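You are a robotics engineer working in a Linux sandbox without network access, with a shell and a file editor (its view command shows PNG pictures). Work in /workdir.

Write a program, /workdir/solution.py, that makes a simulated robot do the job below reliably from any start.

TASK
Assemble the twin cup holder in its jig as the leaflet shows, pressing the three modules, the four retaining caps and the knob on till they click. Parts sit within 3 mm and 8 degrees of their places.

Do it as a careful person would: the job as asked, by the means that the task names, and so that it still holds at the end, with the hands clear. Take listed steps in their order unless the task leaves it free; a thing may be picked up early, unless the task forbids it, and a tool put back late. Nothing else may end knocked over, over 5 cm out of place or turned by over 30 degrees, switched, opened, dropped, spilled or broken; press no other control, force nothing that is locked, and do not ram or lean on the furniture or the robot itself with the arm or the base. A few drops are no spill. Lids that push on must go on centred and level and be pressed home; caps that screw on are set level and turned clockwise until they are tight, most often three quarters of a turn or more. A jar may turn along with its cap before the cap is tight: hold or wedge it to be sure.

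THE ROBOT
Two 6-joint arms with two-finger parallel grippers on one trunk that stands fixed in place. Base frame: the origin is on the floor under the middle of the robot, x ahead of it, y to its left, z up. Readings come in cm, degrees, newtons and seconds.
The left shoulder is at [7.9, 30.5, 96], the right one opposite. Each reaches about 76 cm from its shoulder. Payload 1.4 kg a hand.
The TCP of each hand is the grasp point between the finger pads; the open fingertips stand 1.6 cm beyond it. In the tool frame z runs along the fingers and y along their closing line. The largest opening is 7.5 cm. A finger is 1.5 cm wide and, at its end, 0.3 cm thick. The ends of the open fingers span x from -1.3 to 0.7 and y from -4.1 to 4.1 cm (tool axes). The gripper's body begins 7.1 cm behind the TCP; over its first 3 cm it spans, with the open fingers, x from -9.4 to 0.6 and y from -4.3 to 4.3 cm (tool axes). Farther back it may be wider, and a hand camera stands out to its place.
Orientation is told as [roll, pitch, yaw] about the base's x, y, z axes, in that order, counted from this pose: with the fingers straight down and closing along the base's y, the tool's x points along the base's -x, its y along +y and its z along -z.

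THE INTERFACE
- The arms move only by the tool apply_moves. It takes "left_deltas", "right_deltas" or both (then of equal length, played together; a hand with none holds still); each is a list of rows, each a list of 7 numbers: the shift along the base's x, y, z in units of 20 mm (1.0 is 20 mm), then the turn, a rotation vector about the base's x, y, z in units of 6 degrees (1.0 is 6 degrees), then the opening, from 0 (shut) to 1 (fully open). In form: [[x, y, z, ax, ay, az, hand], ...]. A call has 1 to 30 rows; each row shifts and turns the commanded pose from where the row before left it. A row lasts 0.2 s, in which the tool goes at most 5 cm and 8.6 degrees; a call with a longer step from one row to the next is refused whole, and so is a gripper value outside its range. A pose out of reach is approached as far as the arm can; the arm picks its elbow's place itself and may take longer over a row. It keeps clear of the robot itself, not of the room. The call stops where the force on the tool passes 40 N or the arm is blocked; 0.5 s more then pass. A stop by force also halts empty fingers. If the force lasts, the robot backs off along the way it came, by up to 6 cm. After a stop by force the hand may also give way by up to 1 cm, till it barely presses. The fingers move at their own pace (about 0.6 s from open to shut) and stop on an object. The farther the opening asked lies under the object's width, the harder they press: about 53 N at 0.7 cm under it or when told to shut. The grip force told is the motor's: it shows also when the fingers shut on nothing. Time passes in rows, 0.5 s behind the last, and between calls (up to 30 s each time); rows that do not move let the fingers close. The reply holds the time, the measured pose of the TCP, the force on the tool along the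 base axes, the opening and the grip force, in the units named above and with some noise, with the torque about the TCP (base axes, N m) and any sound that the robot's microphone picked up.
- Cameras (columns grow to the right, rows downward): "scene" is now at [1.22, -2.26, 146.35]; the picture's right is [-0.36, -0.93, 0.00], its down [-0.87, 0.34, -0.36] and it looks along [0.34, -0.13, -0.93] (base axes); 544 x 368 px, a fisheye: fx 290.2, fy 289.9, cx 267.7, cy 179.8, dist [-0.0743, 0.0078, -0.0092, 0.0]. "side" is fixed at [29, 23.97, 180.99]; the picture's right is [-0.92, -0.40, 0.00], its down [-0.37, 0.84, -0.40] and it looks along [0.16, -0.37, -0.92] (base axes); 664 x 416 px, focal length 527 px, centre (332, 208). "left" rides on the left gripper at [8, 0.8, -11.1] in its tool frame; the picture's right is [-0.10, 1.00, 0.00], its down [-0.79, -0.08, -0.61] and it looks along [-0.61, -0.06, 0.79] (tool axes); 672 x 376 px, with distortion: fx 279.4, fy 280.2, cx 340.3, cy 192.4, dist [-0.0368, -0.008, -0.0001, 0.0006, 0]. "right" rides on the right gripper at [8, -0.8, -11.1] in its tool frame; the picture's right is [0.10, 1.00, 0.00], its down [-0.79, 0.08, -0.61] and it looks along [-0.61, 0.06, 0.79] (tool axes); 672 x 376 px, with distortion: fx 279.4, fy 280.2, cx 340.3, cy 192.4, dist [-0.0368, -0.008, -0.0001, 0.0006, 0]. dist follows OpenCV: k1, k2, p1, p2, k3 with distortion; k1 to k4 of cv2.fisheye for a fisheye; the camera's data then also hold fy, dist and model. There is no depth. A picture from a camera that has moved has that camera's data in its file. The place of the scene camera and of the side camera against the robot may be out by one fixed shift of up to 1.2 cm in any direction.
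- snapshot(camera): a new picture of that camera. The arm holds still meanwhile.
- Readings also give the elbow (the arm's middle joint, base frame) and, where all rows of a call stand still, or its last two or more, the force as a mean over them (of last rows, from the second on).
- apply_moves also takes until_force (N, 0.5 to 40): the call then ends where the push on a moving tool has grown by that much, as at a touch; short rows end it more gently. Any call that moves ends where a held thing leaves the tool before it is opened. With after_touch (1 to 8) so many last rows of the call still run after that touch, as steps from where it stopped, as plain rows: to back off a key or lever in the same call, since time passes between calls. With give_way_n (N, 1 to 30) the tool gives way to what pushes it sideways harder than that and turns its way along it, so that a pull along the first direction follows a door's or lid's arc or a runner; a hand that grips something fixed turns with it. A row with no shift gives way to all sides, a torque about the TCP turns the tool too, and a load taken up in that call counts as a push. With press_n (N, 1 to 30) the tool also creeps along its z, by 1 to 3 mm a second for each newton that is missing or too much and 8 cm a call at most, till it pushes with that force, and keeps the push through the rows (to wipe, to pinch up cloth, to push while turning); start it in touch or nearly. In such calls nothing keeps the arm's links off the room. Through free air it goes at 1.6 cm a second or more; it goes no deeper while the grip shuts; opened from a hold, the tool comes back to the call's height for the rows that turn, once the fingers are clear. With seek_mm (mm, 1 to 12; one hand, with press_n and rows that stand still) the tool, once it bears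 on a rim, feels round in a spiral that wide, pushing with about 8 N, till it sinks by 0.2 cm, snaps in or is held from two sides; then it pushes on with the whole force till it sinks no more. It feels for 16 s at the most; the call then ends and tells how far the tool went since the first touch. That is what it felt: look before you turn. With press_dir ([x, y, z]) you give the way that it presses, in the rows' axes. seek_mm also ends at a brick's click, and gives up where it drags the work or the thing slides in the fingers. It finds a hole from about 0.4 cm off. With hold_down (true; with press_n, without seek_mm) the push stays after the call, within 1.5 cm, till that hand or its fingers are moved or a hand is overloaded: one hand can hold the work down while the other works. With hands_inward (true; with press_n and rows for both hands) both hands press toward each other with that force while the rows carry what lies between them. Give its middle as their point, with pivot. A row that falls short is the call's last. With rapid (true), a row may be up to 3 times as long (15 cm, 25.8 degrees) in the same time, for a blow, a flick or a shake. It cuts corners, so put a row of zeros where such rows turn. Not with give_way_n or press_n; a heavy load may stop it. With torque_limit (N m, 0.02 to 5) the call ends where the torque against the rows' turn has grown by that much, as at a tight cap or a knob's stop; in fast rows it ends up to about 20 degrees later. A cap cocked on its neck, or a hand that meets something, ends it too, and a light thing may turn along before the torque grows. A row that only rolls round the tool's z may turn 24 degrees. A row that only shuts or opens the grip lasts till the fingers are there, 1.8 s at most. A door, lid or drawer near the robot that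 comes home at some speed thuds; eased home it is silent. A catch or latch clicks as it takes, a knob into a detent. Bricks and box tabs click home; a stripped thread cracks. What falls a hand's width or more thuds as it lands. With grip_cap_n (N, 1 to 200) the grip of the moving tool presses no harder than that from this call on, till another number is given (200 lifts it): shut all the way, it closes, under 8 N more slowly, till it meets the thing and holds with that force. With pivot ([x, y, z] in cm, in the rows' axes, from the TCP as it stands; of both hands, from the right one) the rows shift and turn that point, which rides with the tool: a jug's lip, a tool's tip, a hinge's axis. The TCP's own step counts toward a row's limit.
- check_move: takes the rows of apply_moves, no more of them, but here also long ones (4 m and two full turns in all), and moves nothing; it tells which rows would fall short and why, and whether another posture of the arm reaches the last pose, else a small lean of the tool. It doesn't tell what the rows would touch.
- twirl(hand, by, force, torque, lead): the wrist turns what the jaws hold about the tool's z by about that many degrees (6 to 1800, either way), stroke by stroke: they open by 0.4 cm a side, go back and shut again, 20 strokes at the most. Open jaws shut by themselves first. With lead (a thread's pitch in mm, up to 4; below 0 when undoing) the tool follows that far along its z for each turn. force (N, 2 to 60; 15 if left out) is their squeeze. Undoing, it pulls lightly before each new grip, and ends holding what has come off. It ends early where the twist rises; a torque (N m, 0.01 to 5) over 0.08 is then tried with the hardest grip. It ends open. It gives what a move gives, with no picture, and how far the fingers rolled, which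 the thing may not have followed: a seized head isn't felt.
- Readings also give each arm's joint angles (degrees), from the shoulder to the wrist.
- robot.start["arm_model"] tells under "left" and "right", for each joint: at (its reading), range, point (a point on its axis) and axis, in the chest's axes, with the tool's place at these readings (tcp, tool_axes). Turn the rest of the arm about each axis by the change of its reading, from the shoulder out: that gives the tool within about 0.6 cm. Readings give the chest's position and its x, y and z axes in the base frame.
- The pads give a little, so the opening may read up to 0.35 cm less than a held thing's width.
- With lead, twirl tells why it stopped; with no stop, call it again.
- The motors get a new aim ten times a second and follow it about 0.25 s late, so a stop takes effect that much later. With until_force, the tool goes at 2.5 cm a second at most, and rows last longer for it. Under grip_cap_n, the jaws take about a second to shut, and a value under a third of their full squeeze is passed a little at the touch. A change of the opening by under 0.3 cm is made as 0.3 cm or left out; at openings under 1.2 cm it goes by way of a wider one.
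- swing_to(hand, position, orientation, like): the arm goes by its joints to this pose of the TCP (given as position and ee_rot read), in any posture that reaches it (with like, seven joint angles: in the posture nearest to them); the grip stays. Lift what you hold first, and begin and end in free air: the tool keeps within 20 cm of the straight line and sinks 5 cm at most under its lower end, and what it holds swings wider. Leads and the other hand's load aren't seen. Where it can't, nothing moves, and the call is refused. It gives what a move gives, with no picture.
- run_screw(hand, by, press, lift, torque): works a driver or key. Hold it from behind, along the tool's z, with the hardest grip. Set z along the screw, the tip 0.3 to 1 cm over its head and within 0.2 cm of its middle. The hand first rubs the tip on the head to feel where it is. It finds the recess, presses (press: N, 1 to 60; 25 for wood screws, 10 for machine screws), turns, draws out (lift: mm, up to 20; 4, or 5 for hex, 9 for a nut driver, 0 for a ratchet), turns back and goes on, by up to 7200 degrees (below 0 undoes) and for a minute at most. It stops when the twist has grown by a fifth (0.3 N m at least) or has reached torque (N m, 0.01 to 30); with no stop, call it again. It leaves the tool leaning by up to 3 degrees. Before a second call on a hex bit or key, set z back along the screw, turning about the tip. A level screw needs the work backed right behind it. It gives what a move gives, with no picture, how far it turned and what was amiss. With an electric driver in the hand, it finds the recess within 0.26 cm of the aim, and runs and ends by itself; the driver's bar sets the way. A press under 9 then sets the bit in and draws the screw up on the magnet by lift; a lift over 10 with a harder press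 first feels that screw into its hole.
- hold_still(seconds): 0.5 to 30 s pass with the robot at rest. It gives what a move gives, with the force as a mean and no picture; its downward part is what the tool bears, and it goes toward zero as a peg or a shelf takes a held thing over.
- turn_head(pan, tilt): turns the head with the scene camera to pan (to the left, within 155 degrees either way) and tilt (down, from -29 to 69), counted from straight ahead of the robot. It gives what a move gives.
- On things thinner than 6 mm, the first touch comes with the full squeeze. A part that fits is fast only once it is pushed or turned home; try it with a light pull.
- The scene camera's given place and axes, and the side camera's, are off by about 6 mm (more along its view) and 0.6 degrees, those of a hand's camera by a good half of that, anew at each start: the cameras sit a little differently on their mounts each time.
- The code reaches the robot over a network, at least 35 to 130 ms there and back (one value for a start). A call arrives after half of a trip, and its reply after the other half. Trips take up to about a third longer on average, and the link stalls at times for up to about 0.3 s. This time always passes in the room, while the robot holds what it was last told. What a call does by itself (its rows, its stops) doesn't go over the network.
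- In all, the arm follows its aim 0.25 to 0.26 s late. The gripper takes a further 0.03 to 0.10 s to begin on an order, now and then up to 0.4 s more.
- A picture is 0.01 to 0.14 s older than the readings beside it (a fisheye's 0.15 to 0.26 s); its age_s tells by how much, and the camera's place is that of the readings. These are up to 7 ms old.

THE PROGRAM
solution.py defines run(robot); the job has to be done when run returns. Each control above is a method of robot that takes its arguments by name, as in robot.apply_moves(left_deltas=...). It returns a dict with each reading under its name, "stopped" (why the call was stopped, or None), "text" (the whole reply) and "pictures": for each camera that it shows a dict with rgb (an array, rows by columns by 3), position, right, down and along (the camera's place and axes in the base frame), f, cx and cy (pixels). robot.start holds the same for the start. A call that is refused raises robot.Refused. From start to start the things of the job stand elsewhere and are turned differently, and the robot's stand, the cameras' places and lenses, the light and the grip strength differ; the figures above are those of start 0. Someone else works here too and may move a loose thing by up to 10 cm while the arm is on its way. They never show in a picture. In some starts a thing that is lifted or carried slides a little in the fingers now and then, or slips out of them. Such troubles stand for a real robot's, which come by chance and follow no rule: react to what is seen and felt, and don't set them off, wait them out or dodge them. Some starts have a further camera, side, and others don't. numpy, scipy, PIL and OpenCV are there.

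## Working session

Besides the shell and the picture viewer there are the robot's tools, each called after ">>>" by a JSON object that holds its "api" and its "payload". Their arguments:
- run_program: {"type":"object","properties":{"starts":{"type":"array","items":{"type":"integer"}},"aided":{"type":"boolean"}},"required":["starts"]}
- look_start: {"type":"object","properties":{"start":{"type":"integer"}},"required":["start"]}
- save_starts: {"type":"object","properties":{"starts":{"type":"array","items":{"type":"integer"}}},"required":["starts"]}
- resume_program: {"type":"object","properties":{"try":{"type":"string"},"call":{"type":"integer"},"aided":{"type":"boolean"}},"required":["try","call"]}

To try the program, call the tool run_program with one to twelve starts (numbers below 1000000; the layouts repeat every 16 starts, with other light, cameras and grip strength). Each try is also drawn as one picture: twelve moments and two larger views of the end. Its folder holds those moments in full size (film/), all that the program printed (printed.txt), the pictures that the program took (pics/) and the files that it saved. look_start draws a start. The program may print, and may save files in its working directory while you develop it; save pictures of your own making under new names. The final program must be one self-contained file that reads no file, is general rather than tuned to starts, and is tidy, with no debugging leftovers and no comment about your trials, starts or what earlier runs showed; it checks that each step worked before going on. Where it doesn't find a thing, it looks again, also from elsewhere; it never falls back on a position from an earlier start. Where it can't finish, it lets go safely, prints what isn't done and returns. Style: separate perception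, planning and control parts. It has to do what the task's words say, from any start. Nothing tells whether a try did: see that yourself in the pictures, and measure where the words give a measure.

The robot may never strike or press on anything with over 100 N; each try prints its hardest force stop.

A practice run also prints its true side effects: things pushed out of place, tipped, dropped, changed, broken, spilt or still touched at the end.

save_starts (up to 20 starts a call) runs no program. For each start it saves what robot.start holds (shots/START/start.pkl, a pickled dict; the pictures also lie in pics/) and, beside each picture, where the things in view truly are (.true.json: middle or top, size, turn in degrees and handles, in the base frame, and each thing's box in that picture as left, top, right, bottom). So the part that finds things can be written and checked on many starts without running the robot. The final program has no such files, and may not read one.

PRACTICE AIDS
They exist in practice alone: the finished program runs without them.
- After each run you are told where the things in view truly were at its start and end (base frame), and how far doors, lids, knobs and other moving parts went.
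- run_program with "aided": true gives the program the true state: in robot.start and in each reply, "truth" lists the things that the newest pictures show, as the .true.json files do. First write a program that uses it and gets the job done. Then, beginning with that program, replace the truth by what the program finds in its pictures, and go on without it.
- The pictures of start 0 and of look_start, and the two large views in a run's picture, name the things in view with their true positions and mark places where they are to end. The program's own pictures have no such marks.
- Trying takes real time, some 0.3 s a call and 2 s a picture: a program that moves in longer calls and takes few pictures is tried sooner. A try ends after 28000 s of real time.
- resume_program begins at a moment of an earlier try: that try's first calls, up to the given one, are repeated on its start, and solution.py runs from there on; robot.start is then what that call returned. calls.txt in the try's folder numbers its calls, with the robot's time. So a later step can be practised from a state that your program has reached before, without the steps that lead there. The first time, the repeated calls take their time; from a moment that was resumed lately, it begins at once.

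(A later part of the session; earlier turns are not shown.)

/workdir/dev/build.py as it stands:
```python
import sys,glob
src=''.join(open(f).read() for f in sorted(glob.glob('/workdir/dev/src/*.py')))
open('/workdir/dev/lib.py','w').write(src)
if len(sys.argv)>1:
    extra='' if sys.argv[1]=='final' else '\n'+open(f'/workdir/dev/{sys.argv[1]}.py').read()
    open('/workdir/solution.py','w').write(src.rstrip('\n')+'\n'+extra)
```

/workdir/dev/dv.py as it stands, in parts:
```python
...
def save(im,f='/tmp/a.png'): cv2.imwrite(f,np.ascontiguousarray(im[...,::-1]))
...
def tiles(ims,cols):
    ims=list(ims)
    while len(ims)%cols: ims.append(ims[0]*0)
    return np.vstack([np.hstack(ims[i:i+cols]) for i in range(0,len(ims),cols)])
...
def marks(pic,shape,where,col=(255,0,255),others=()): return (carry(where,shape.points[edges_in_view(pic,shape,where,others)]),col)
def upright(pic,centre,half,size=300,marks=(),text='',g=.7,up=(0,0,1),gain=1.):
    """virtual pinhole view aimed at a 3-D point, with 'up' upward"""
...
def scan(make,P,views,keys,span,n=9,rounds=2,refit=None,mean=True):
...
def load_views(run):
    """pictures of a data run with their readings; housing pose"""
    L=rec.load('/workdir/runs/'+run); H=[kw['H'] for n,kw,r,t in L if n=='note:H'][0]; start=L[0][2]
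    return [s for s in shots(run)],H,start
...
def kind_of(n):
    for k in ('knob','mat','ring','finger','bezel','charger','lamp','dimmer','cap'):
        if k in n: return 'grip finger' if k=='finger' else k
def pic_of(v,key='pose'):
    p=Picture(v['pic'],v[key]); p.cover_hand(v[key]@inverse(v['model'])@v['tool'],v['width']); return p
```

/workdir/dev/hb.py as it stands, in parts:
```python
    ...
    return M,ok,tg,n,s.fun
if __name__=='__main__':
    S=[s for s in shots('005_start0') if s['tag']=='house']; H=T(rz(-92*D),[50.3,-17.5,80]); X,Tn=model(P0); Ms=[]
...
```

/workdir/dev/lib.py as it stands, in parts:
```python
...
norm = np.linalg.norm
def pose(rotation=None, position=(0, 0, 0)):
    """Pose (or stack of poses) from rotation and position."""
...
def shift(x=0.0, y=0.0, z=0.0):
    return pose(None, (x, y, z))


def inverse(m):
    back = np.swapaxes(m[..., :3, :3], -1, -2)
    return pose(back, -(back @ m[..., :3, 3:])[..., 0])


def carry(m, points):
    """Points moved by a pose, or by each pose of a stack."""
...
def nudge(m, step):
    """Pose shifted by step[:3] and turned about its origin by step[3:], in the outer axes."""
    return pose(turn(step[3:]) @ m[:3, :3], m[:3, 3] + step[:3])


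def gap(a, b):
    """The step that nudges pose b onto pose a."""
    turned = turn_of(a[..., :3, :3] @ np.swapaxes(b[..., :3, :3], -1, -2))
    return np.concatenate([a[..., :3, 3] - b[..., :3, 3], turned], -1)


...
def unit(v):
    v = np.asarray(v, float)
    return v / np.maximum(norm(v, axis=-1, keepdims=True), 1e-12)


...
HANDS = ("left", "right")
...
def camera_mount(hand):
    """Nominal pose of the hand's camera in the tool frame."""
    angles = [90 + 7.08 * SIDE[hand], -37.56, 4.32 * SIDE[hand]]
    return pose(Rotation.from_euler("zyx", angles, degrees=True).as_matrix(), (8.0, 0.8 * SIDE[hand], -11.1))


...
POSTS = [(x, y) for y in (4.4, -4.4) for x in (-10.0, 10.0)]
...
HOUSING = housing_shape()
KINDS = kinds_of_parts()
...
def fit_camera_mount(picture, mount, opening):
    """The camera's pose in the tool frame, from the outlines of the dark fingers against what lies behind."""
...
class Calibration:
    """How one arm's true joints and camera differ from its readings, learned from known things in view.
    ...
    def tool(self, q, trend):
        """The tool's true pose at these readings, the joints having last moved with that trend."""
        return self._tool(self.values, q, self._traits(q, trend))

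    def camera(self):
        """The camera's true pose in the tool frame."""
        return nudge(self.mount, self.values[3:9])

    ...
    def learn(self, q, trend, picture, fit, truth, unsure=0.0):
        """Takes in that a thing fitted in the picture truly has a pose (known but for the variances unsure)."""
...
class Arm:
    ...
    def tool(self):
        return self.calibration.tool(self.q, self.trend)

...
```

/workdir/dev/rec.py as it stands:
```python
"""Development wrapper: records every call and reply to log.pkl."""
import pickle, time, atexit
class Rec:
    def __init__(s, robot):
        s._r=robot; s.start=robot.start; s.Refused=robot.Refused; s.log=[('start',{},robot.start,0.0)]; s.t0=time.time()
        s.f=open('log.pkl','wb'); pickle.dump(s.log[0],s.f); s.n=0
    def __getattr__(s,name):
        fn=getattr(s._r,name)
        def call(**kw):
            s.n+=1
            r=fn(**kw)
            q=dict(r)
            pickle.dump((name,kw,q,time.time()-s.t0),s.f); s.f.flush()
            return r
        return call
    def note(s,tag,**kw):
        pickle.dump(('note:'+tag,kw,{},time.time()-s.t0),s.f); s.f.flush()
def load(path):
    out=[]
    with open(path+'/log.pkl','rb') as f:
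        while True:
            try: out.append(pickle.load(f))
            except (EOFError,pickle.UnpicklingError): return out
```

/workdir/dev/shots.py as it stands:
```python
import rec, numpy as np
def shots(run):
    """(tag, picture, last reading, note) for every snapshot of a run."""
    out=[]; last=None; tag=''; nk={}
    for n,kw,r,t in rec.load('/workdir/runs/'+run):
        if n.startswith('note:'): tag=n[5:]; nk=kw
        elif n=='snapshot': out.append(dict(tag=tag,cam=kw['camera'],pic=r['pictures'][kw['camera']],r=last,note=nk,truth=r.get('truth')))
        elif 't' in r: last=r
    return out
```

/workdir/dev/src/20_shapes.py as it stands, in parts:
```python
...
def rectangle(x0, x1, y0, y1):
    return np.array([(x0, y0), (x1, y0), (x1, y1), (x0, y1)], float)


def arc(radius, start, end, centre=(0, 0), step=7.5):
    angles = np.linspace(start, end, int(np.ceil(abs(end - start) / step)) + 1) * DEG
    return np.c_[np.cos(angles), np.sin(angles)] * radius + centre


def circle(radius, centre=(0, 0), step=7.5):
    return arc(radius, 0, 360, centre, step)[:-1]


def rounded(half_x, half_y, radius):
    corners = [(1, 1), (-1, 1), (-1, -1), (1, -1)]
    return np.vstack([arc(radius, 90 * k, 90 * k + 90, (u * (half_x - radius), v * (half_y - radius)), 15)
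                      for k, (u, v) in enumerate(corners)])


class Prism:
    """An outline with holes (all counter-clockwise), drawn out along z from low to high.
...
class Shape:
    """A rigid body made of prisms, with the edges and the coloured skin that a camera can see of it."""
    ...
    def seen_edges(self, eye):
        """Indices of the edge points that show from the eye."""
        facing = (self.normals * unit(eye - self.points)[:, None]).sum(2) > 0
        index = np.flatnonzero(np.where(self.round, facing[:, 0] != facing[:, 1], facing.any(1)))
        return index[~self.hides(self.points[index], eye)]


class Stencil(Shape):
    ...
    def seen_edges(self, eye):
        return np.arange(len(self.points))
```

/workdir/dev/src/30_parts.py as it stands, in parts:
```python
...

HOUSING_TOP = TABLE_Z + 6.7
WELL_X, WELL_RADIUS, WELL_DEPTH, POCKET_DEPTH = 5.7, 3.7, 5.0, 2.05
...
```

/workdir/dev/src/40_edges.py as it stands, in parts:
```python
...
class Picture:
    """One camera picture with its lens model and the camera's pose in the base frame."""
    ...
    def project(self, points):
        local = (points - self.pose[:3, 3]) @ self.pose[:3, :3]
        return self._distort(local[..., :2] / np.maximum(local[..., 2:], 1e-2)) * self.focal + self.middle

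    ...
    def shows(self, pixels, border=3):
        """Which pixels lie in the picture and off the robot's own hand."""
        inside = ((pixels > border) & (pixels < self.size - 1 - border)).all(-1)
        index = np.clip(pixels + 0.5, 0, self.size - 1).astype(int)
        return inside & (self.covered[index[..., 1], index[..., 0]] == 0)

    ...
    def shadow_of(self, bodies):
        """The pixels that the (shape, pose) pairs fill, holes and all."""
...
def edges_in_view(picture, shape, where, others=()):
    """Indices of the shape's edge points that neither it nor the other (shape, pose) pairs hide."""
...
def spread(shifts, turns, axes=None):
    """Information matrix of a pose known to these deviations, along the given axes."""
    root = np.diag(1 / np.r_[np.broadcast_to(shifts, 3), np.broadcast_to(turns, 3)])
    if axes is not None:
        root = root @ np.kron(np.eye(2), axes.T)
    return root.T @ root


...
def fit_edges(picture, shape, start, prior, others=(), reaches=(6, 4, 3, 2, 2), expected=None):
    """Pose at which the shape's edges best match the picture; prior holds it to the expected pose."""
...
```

View /tmp/a.png

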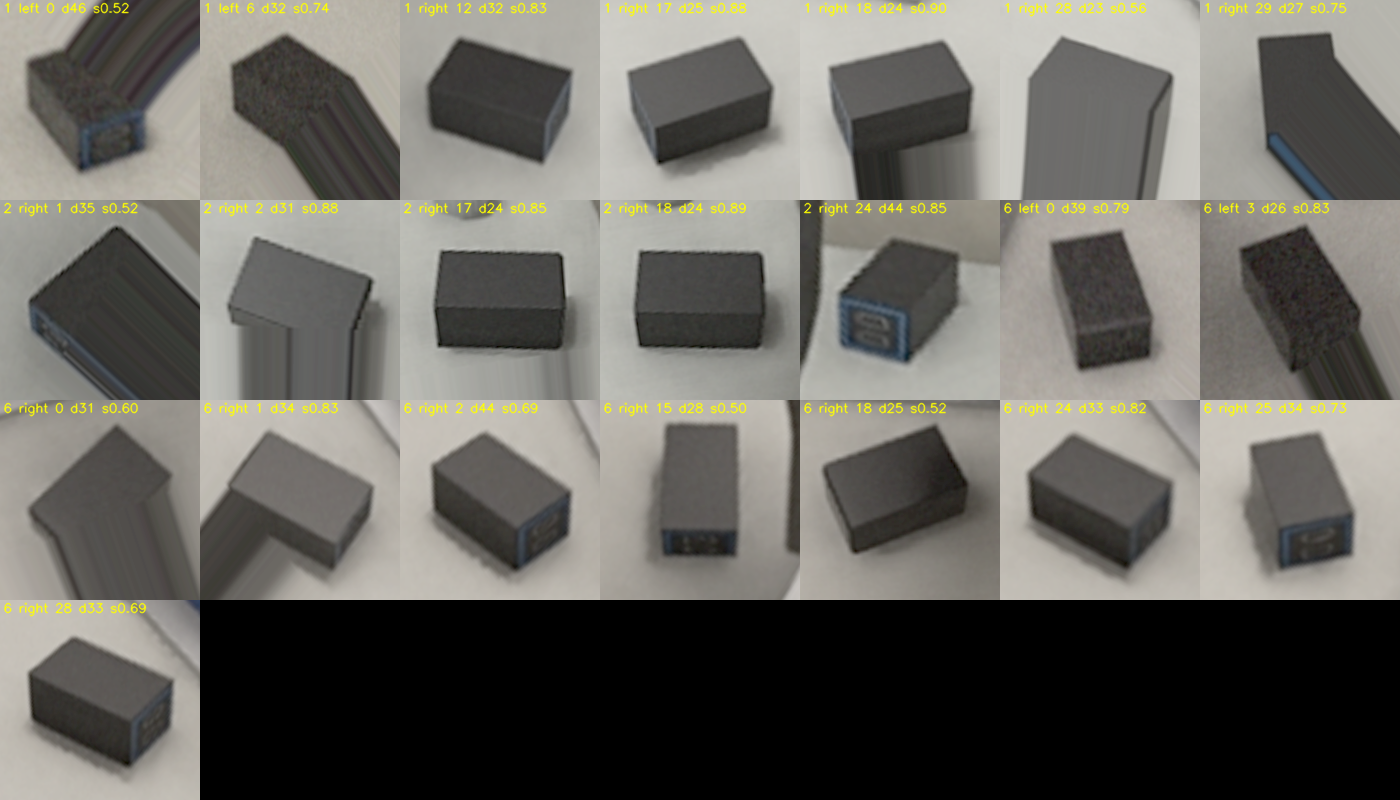

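View /tmp/b.png

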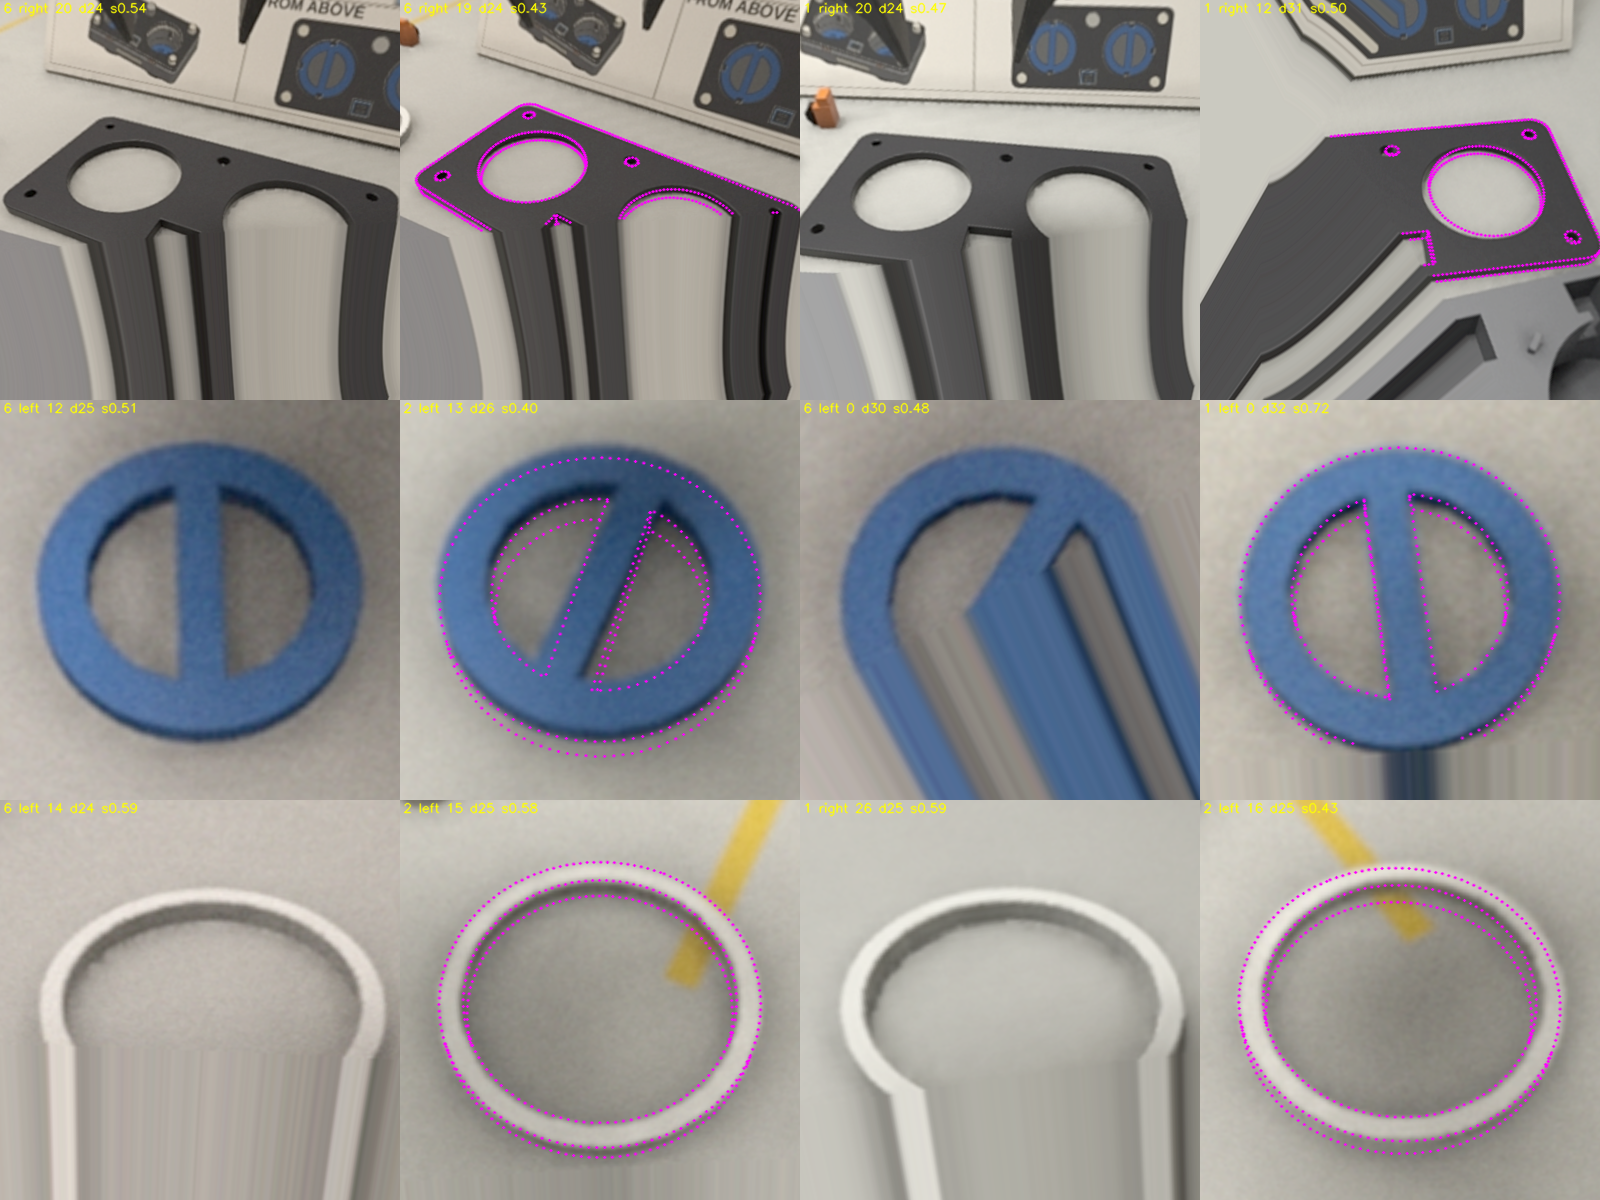

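```bash
cd /workdir/dev && cat > t.py <<'E'
from dv import *
D=pickle.load(open('d008.pkl','rb')); ALL=pickle.load(open('/tmp/all.pkl','rb'))
ims=[];L=[]
for (st,h),(V,H,val,truth) in D.items():
  for t in truth:
    if 'mat' not in t['name']: continue
    c=np.array(t['centre'])
    for i,v in enumerate(V):
        p=pic_of(v); e=p.pose[:3,3]; px=p.project(c+np.c_[circle(4,step=45),np.zeros(8)])
        if p.shows(px).all(): L.append((np.degrees(np.arcsin((e-c)[2]/norm(e-c))),norm(e-c),st,h,i,c,p))
L.sort(key=lambda l:l[0]+l[1]*1.5)
for l in L[:12]: ims.append(upright(l[6],l[5],5,400,text=f'{l[2]} {l[3]} {l[4]} d{l[1]:.0f} el{l[0]:.0f}',g=.7))
save(tiles(ims,4))
E
python t.py
```

```text
(no output)
```

View /tmp/a.png

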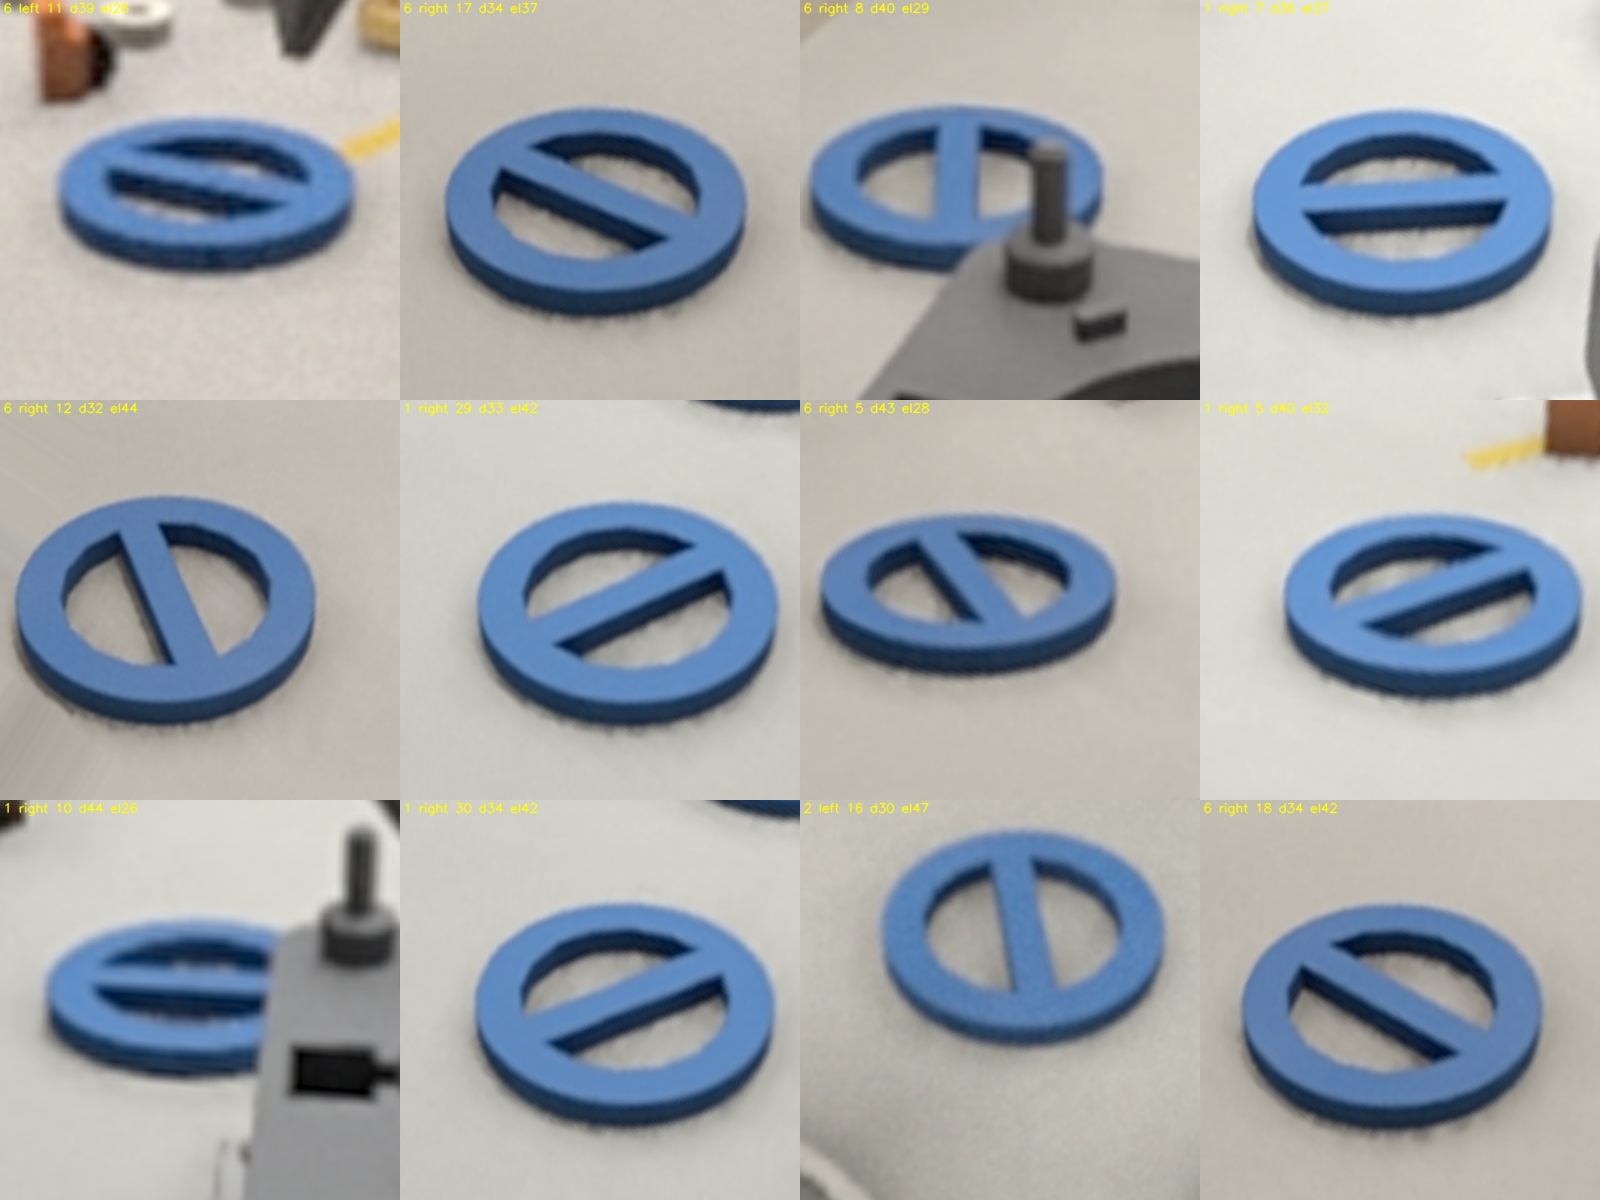

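```bash
cd /workdir/dev && cat > t.py <<'E'
from dv import *
D=pickle.load(open('d008.pkl','rb')); ALL=pickle.load(open('/tmp/all.pkl','rb'))
def best_of(st,kind):
    V,H,val,truth=D[(st,'right')]; out=[]
    for t in truth:
        if kind_of(t['name'])!=kind: continue
        A=[a for a in ALL if a[0]==st and a[3]==kind and norm(a[5]-t['centre'])<2.]
        if A: out.append((max(A,key=lambda a:a[6]-a[7]*.004)[4],t))
    return out
def views_of(st,shape,where,ok=True,dmax=42):
    out=[]
    for h in HANDS:
        V,H,val,truth=D[(st,h)]
        for v in V:
            if ok and not v['ok']: continue
            if norm(v['pose'][:3,3]-where[:3,3])>dmax: continue
            p=pic_of(v); n=len(edges_in_view(p,shape,where,[(HOUSING,H)]))
            if n>.7*len(shape.seen_edges(carry(inverse(where),p.pose[:3,3]))): out.append((p,H))
    return out
if __name__=='__main__':
  for st in (1,2,6):
    for kind in ('grip finger','lamp','dimmer','cap','charger','knob'):
        sh=KINDS[kind].shape
        for w,t in best_of(st,kind):
            vs=views_of(st,sh,w)
            if len(vs)<3: continue
            for it in range(2):
                I=spread((3,3,3),(.1,.1,20)); b=np.zeros(6); n=0
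                for p,H in vs:
                    f=fit_edges(p,sh,w,spread(.5,(.1,.1,8)),[(HOUSING,H)],(4,3,2,2))
                    if f.support<.7: continue
                    J=np.linalg.inv(np.linalg.inv(f.information+spread(50,100))+np.diag([.03**2]*3+[0]*3)); 
                    # ignore depth along the ray
                    r=np.r_[unit(p.pose[:3,3]-w[:3,3]),0,0,0]; J=np.linalg.inv(np.linalg.inv(J)+np.outer(r,r)*4)
                    I=I+J; b+=J@gap(f.pose,w); n+=1
                w=nudge(w,np.linalg.solve(I,b))
            sd=np.sqrt(np.diag(np.linalg.inv(I)))
            print(st,kind,n,'foot',round(carry(w,sh.vertices)[:,2].min(),2),'sd',sd[:3],'centre-truth',carry(w,sh.centre)-t['centre'])
E
cp t.py mv.py; time python t.py
```

```text
1 grip finger 14 foot 74.74 sd [0.01 0.01 0.02] centre-truth [-0.36 -1.22  0.77]
1 grip finger 5 foot 74.73 sd [0.02 0.03 0.03] centre-truth [-0.4  -1.15  0.77]
1 grip finger 1 foot 74.29 sd [0.91 1.15 0.82] centre-truth [ 0.67 -0.98  0.32]
1 lamp 15 foot 74.64 sd [0.01 0.01 0.01] centre-truth [-0.49 -1.32  0.69]
1 dimmer 18 foot 74.71 sd [0.01 0.01 0.02] centre-truth [-0.86 -1.41  0.72]
1 cap 19 foot 74.69 sd [0.01 0.01 0.01] centre-truth [-0.82 -1.39  0.7 ]
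1 charger 10 foot 74.66 sd [0.01 0.01 0.02] centre-truth [-0.75 -1.19  0.69]
1 knob 8 foot 74.75 sd [0.02 0.02 0.03] centre-truth [-1.08 -1.46  0.8 ]
2 grip finger 12 foot 74.72 sd [0.01 0.01 0.02] centre-truth [ 0.09 -1.79  0.75]
2 grip finger 7 foot 74.73 sd [0.01 0.01 0.02] centre-truth [ 0.17 -1.73  0.77]
2 grip finger 7 foot 74.71 sd [0.01 0.02 0.02] centre-truth [ 0.22 -1.77  0.74]
2 grip finger 7 foot 74.72 sd [0.01 0.02 0.02] centre-truth [ 0.23 -1.75  0.75]
2 grip finger 5 foot 74.74 sd [0.02 0.02 0.03] centre-truth [ 0.24 -1.76  0.77]
2 dimmer 11 foot 74.71 sd [0.01 0.01 0.02] centre-truth [-0.06 -1.88  0.74]
2 cap 10 foot 74.7 sd [0.01 0.01 0.02] centre-truth [ 0.05 -1.71  0.7 ]
2 charger 3 foot 74.68 sd [0.03 0.03 0.04] centre-truth [-0.1  -1.72  0.68]
2 knob 0 foot 74.08 sd [3. 3. 3.] centre-truth [-0.84 -0.1   0.13]
6 grip finger 8 foot 74.76 sd [0.02 0.02 0.02] centre-truth [-0.69 -0.89  0.79]
6 grip finger 7 foot 74.78 sd [0.02 0.02 0.02] centre-truth [-0.8  -0.76  0.81]
6 lamp 19 foot 74.64 sd [0.01 0.01 0.01] centre-truth [ 0.01 -1.03  0.7 ]
6 dimmer 12 foot 74.69 sd [0.02 0.01 0.02] centre-truth [ 0.11 -0.83  0.69]
6 cap 8 foot 74.7 sd [0.02 0.01 0.03] centre-truth [-0.12 -0.83  0.7 ]
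6 charger 13 foot 74.66 sd [0.01 0.01 0.01] centre-truth [-0.37 -1.03  0.71]
6 knob 1 foot 73.33 sd [0.53 0.25 1.57] centre-truth [ 0.34 -0.82 -0.61]
real	0m11.835s
user	0m11.494s
sys	0m0.234s
```

```bash
cd /workdir/dev && sed -i 's/HOUSING_TOP = TABLE_Z + 6.7/HOUSING_TOP = TABLE_Z + 6.0/' src/30_parts.py && python build.py && cat > t.py <<'E'
from dv import *
D=pickle.load(open('d008.pkl','rb')); E={}
for (st,h),(V,H0,val,truth) in D.items():
    run=f'008_start{st}'; S,H,start=load_views(run); S=[s for s in S if s['cam']==h]; H=shift(z=-.7)@H
    cal=Calibration(h,fit_camera_mount(Picture(start['pictures'][h]),camera_mount(h),7.5)); R=[]
    for s,v in zip(S,V):
        n=s['note']; p=pic_of(v); p.pose=shift(z=-.7)@p.pose; s['p']=p
        if v['ok']:
            s['f']=f=fit_edges(p,HOUSING,H,spread(1,2),(),(2,2,2)); e=gap(cal.tool(n['q'],n['trend']),H@inverse(f.pose)@p.pose@inverse(cal.camera())); cal.learn(n['q'],n['trend'],p,f,H); R.append(e)
    res=[]
    for s,v in zip(S,V):
        n=s['note']; v['tool']=cal.tool(n['q'],n['trend']); v['model']=v['tool']@cal.camera(); v['pose']=H@inverse(s['f'].pose)@s['p'].pose if v['ok'] else v['model']; v['q']=n['q']; v['trend']=n['trend']
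        if v['ok']: res.append(gap(v['tool'],v['pose']@inverse(cal.camera())))
    print(st,h,'pred',np.abs(R[6:]).mean(0),'res',np.std(res,0),'\n',cal.values)
    E[(st,h)]=(V,H,cal.values,truth)
pickle.dump(E,open('d008.pkl','wb'))
ALL=pickle.load(open('/tmp/all.pkl','rb'))
E
python t.py
```

```text
1 left pred [0.04 0.04 0.1  0.21 0.08 0.11] res [0.03 0.08 0.08 0.22 0.11 0.14] 
 [ 0.43 -0.97  0.1   0.03 -0.02  0.01  0.06 -0.22  0.06 -1.5  -0.29 -0.14  1.06  2.85 -0.96 -0.2  -0.09  0.02  0.   -0.08 -0.01  0.    0.09 -0.05  0.34  0.15  0.    0.
 -0.   -0.    0.02  0.05  0.01]
1 right pred [0.03 0.04 0.04 0.16 0.1  0.07] res [0.03 0.04 0.04 0.2  0.11 0.08] 
 [-1.65 -0.04  0.03  0.04  0.04 -0.02  0.11 -0.17  0.08 -0.86 -0.84  0.15 -2.08 -1.63  3.7  -0.15 -0.08 -0.05 -0.02 -0.04 -0.01  0.    0.06  0.04  0.39  0.21 -0.    0.
 -0.    0.    0.03 -0.02 -0.  ]
2 left pred [0.06 0.04 0.13 0.07 0.14 0.11] res [0.15 0.12 0.35 0.33 0.36 0.12] 
 [ 1.31 -1.92 -0.42  0.08 -0.08  0.01 -0.09 -0.21 -0.04 -0.68 -0.73 -0.69  3.51  2.5  -0.7  -0.22 -0.12 -0.01  0.01 -0.09 -0.07  0.    0.11 -0.03  0.34  0.21  0.    0.
 -0.   -0.    0.02  0.05  0.  ]
2 right pred [0.04 0.09 0.1  0.24 0.13 0.08] res [0.03 0.14 0.11 0.28 0.13 0.09] 
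 [-0.98 -1.49 -0.1   0.01  0.05  0.03  0.11 -0.07  0.07 -1.01 -1.12  0.57 -2.22  1.74  2.28 -0.19 -0.06 -0.07 -0.03 -0.07 -0.07  0.    0.08 -0.07  0.3   0.06  0.    0.
 -0.    0.    0.03  0.04  0.  ]
6 left pred [0.05 0.05 0.05 0.1  0.04 0.13] res [0.04 0.05 0.04 0.07 0.07 0.1 ] 
 [-2.65 -1.72 -0.02  0.05 -0.07 -0.01 -0.09 -0.16 -0.06  1.1  -0.74 -0.4  -3.2   0.28 -1.38 -0.17 -0.06 -0.04 -0.01 -0.08 -0.08  0.    0.08 -0.    0.34  0.19 -0.    0.
 -0.   -0.    0.02  0.06 -0.  ]
6 right pred [0.03 0.04 0.04 0.1  0.1  0.09] res [0.03 0.03 0.04 0.09 0.1  0.09] 
 [-1.28 -1.68 -0.14  0.03  0.03  0.01  0.07 -0.23  0.05  0.4  -0.67 -0.26 -2.24  1.31 -0.42 -0.16 -0.08 -0.06 -0.01 -0.1  -0.09  0.    0.07 -0.05  0.51  0.2  -0.    0.
 -0.   -0.    0.03  0.05 -0.  ]
```

```bash
cd /workdir/dev && cat > t.py <<'E'
from mv import *
import mv
mv.ALL[:]=[a[:4]+(shift(z=-.7*0)@a[4],)+a[5:] for a in mv.ALL]
def tri(sh,w,vs,flat=True,reaches=(4,3,2,2)):
    I=spread((3,3,.01 if flat else 3),(.1,.1,20)); b=np.zeros(6); n=0
    for p,H in vs:
        f=fit_edges(p,sh,w,spread(.5,(.1,.1,8)),[(HOUSING,H)],reaches)
        if f.support<.4: continue
        J=np.linalg.inv(f.information+spread(50,100))+np.diag([.03**2]*3+[0]*3); r=np.r_[unit(p.pose[:3,3]-w[:3,3]),0,0,0]; J=np.linalg.inv(J+np.outer(r,r)*4)
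        I=I+J; b+=J@gap(f.pose,w); n+=1
    return nudge(w,np.linalg.solve(I,b))
def gather(kind,sh,dmax=36,ok=True):
    out=[]
    for st in (1,2,6):
        for w,t in best_of(st,kind):
            H=D[(st,'right')][1]
            # start from the truth, shifted like the other parts
            w=w.copy(); w[2,3]+=74-carry(w,sh.vertices)[:,2].min()
            vs=views_of(st,sh,w,ok,dmax+8)
            if len(vs)<2: continue
            w=tri(sh,w,vs,reaches=(12,8,6,4,3,2)); w=tri(sh,w,vs)
            for p,H in vs:
                if norm(p.pose[:3,3]-w[:3,3])>dmax: continue
                if len(edges_in_view(p,sh,w,[(HOUSING,H)]))<len(edges_in_view(p,sh,w)): continue
                f=fit_edges(p,sh,w,spread((.2,.2,.03),(.1,.1,2)),(),(3,2,2))
                if f.support>.5: out.append((p,f.pose))
    return out
def refit(sh,views): return [(p,fit_edges(p,sh,w,spread((.1,.1,.01),(.1,.1,1)),(),(2,2)).pose) for p,w in views]
def mat(P):
    a=np.degrees(np.arccos(P['bar']/P['ri'])); hm=arc(P['ri'],-a,a)
    return Shape(Prism(circle(P['ro']),0,P['h'],'blue',[hm,-hm],bevel=P['bev']))
def ring(P): return Shape(Prism(circle(P['ro']),0,P['h'],'plain',[circle(P['ri'])],bevel=P['bev']))
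def dimmer(P): return Shape(Prism(rectangle(-P['a'],P['a'],-P['a'],P['a']),0,P['h'],'green',bevel=P['bev']),Prism(circle(P['r']),P['h'],P['H'],'plain'))
def lamp(P): return Shape(Prism(rectangle(-P['a'],P['a'],-P['b'],P['b']),0,P['h'],'yellow',bevel=P['bev']),Prism(rectangle(-P['a']-.02,P['a']+.02,-P['w'],P['w']),P['z0'],P['z1'],'plain'))
def charger(P): return Shape(Prism(rectangle(-P['a'],P['a'],-P['b'],P['b']),0,P['h'],'dark',bevel=P['bev']))
def cyl(P): return Shape(Prism(circle(P['r']),0,P['h'],'plain',spacing=.15,bevel=P['bev']))
if __name__=='__main__':
  for kind,make,P in (('mat',mat,dict(ro=3.55,ri=2.47,bar=.5,h=.9,bev=.2)),('ring',ring,dict(ro=4.35,ri=3.75,h=.8,bev=.06)),('dimmer',dimmer,dict(a=.9,h=2.86,bev=.12,r=.3,H=4.6)),
     ('lamp',lamp,dict(a=.7,b=1.,h=2.86,bev=.12,w=.3,z0=2.2,z1=2.65)),('charger',charger,dict(a=1.2,b=1.,h=4.,bev=.12)),('cap',cyl,dict(r=.8,h=1.2,bev=.1)),('knob',cyl,dict(r=1.05,h=1.5,bev=.1))):
    vs=gather(kind,make(P),40 if kind in('mat','ring') else 33)[:14]; print(kind,len(vs),flush=True)
    if vs: scan(make,P,vs,list(P),.1,7,2,refit)
E
cp t.py dims.py; time python t.py
```

```text
mat 14
{'ro': 3.549, 'ri': 2.455, 'bar': 0.524, 'h': 0.894, 'bev': 0.205}
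{'ro': 3.547, 'ri': 2.458, 'bar': 0.528, 'h': 0.89, 'bev': 0.21}
ring 14
{'ro': 4.336, 'ri': 3.763, 'h': 0.791, 'bev': 0.1}
{'ro': 4.344, 'ri': 3.755, 'h': 0.806, 'bev': 0.125}
dimmer 14
{'a': 0.885, 'h': 2.851, 'bev': 0.071, 'r': 0.28, 'H': 4.523}
{'a': 0.879, 'h': 2.84, 'bev': 0.056, 'r': 0.28, 'H': 4.511}
lamp 10
{'a': 0.62, 'b': 0.996, 'h': 2.85, 'bev': 0.029, 'w': 0.233, 'z0': 2.133, 'z1': 2.583}
{'a': 0.6, 'b': 0.99, 'h': 2.854, 'bev': 0.025, 'w': 0.192, 'z0': 2.1, 'z1': 2.55}
charger 14
{'a': 1.185, 'b': 0.939, 'h': 3.956, 'bev': 0.128}
{'a': 1.191, 'b': 0.924, 'h': 3.94, 'bev': 0.098}
cap 14
{'r': 0.779, 'h': 1.192, 'bev': 0.099}
{'r': 0.777, 'h': 1.199, 'bev': 0.103}
knob 11
{'r': 1.037, 'h': 1.5, 'bev': 0.099}
{'r': 1.031, 'h': 1.5, 'bev': 0.089}
real	0m39.351s
user	0m37.624s
sys	0m0.364s
```

```bash
cd /workdir/dev && cat > t.py <<'E'
from dims import *
def bezel(P):
    holes=[circle(P['rw'],(x,0)) for x in (-5.7,5.7)]+[circle(P['rp'],pl) for pl in POSTS]+[circle(P['rs'],(0,4)),rectangle(-P['wx'],P['wx'],P['y0'],P['y1'])]
    return Shape(Prism(rounded(P['a'],P['b'],P['r']),0,P['h'],'dark',holes,spacing=.25))
P=dict(rw=3.75,rp=.4,rs=.4,wx=1.35,y0=-5.15,y1=-2.85,a=11.6,b=5.9,r=1.2,h=.8); sh=bezel(P); out=[]
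for st in (1,2,6):
    A=[a for a in ALL if a[0]==st and a[3]=='bezel']; a=max(A,key=lambda a:a[6]); w=a[4].copy(); w[2,3]=74
    H=D[(st,'right')][1]; vs=[]
    for h in HANDS:
        for v in D[(st,h)][0]:
            if v['ok'] and norm(v['pose'][:3,3]-w[:3,3])<45:
                p=pic_of(v)
                if len(edges_in_view(p,sh,w,[(HOUSING,H)]))>300: vs.append((p,H))
    w=tri(sh,w,vs,reaches=(14,10,8,6,4,3,2)); w=tri(sh,w,vs)
    for p,H in vs:
        p.covered|=p.shadow_of([(HOUSING,H)]).astype('u1')
        f=fit_edges(p,sh,w,spread((.2,.2,.03),(.1,.1,1)),(),(3,2,2))
        if f.support>.6: out.append((norm(p.pose[:3,3]-w[:3,3])-f.count/50,p,f.pose,f.support))
out.sort(key=lambda o:o[0]); print([round(o[3],2) for o in out]); vs=[(o[1],o[2]) for o in out[:8]]
P,vs=scan(bezel,P,vs,list(P),.12,5,2,refit); sh=bezel(P)
save(tiles([upright(p,w[:3,3],13,750,marks=[marks(p,sh,w)],g=.55) for p,w in vs[:4]],2))
E
time python t.py
```

```text
[np.float64(0.61), np.float64(0.61), np.float64(0.7), np.float64(0.68), np.float64(0.62), np.float64(0.61), np.float64(0.69), np.float64(0.7), np.float64(0.68), np.float64(0.67), np.float64(0.64), np.float64(0.73), np.float64(0.66), np.float64(0.62), np.float64(0.62), np.float64(0.63), np.float64(0.62), np.float64(0.72), np.float64(0.65), np.float64(0.65), np.float64(0.68), np.float64(0.64), np.float64(0.7), np.float64(0.66), np.float64(0.63), np.float64(0.77), np.float64(0.79), np.float64(0.67), np.float64(0.64), np.float64(0.64), np.float64(0.76), np.float64(0.72), np.float64(0.65), np.float64(0.67), np.float64(0.71), np.float64(0.65), np.float64(0.66), np.float64(0.73), np.float64(0.67), np.float64(0.73), np.float64(0.68), np.float64(0.76), np.float64(0.73), np.float64(0.74)]
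{'rw': 3.84, 'rp': 0.328, 'rs': 0.411, 'wx': 1.326, 'y0': -5.115, 'y1': -2.878, 'a': 11.637, 'b': 5.892, 'r': 1.29, 'h': 0.757}
{'rw': 3.865, 'rp': 0.346, 'rs': 0.456, 'wx': 1.317, 'y0': -5.116, 'y1': -2.867, 'a': 11.659, 'b': 5.899, 'r': 1.335, 'h': 0.738}
real	0m24.446s
user	0m22.809s
sys	0m0.379s
```

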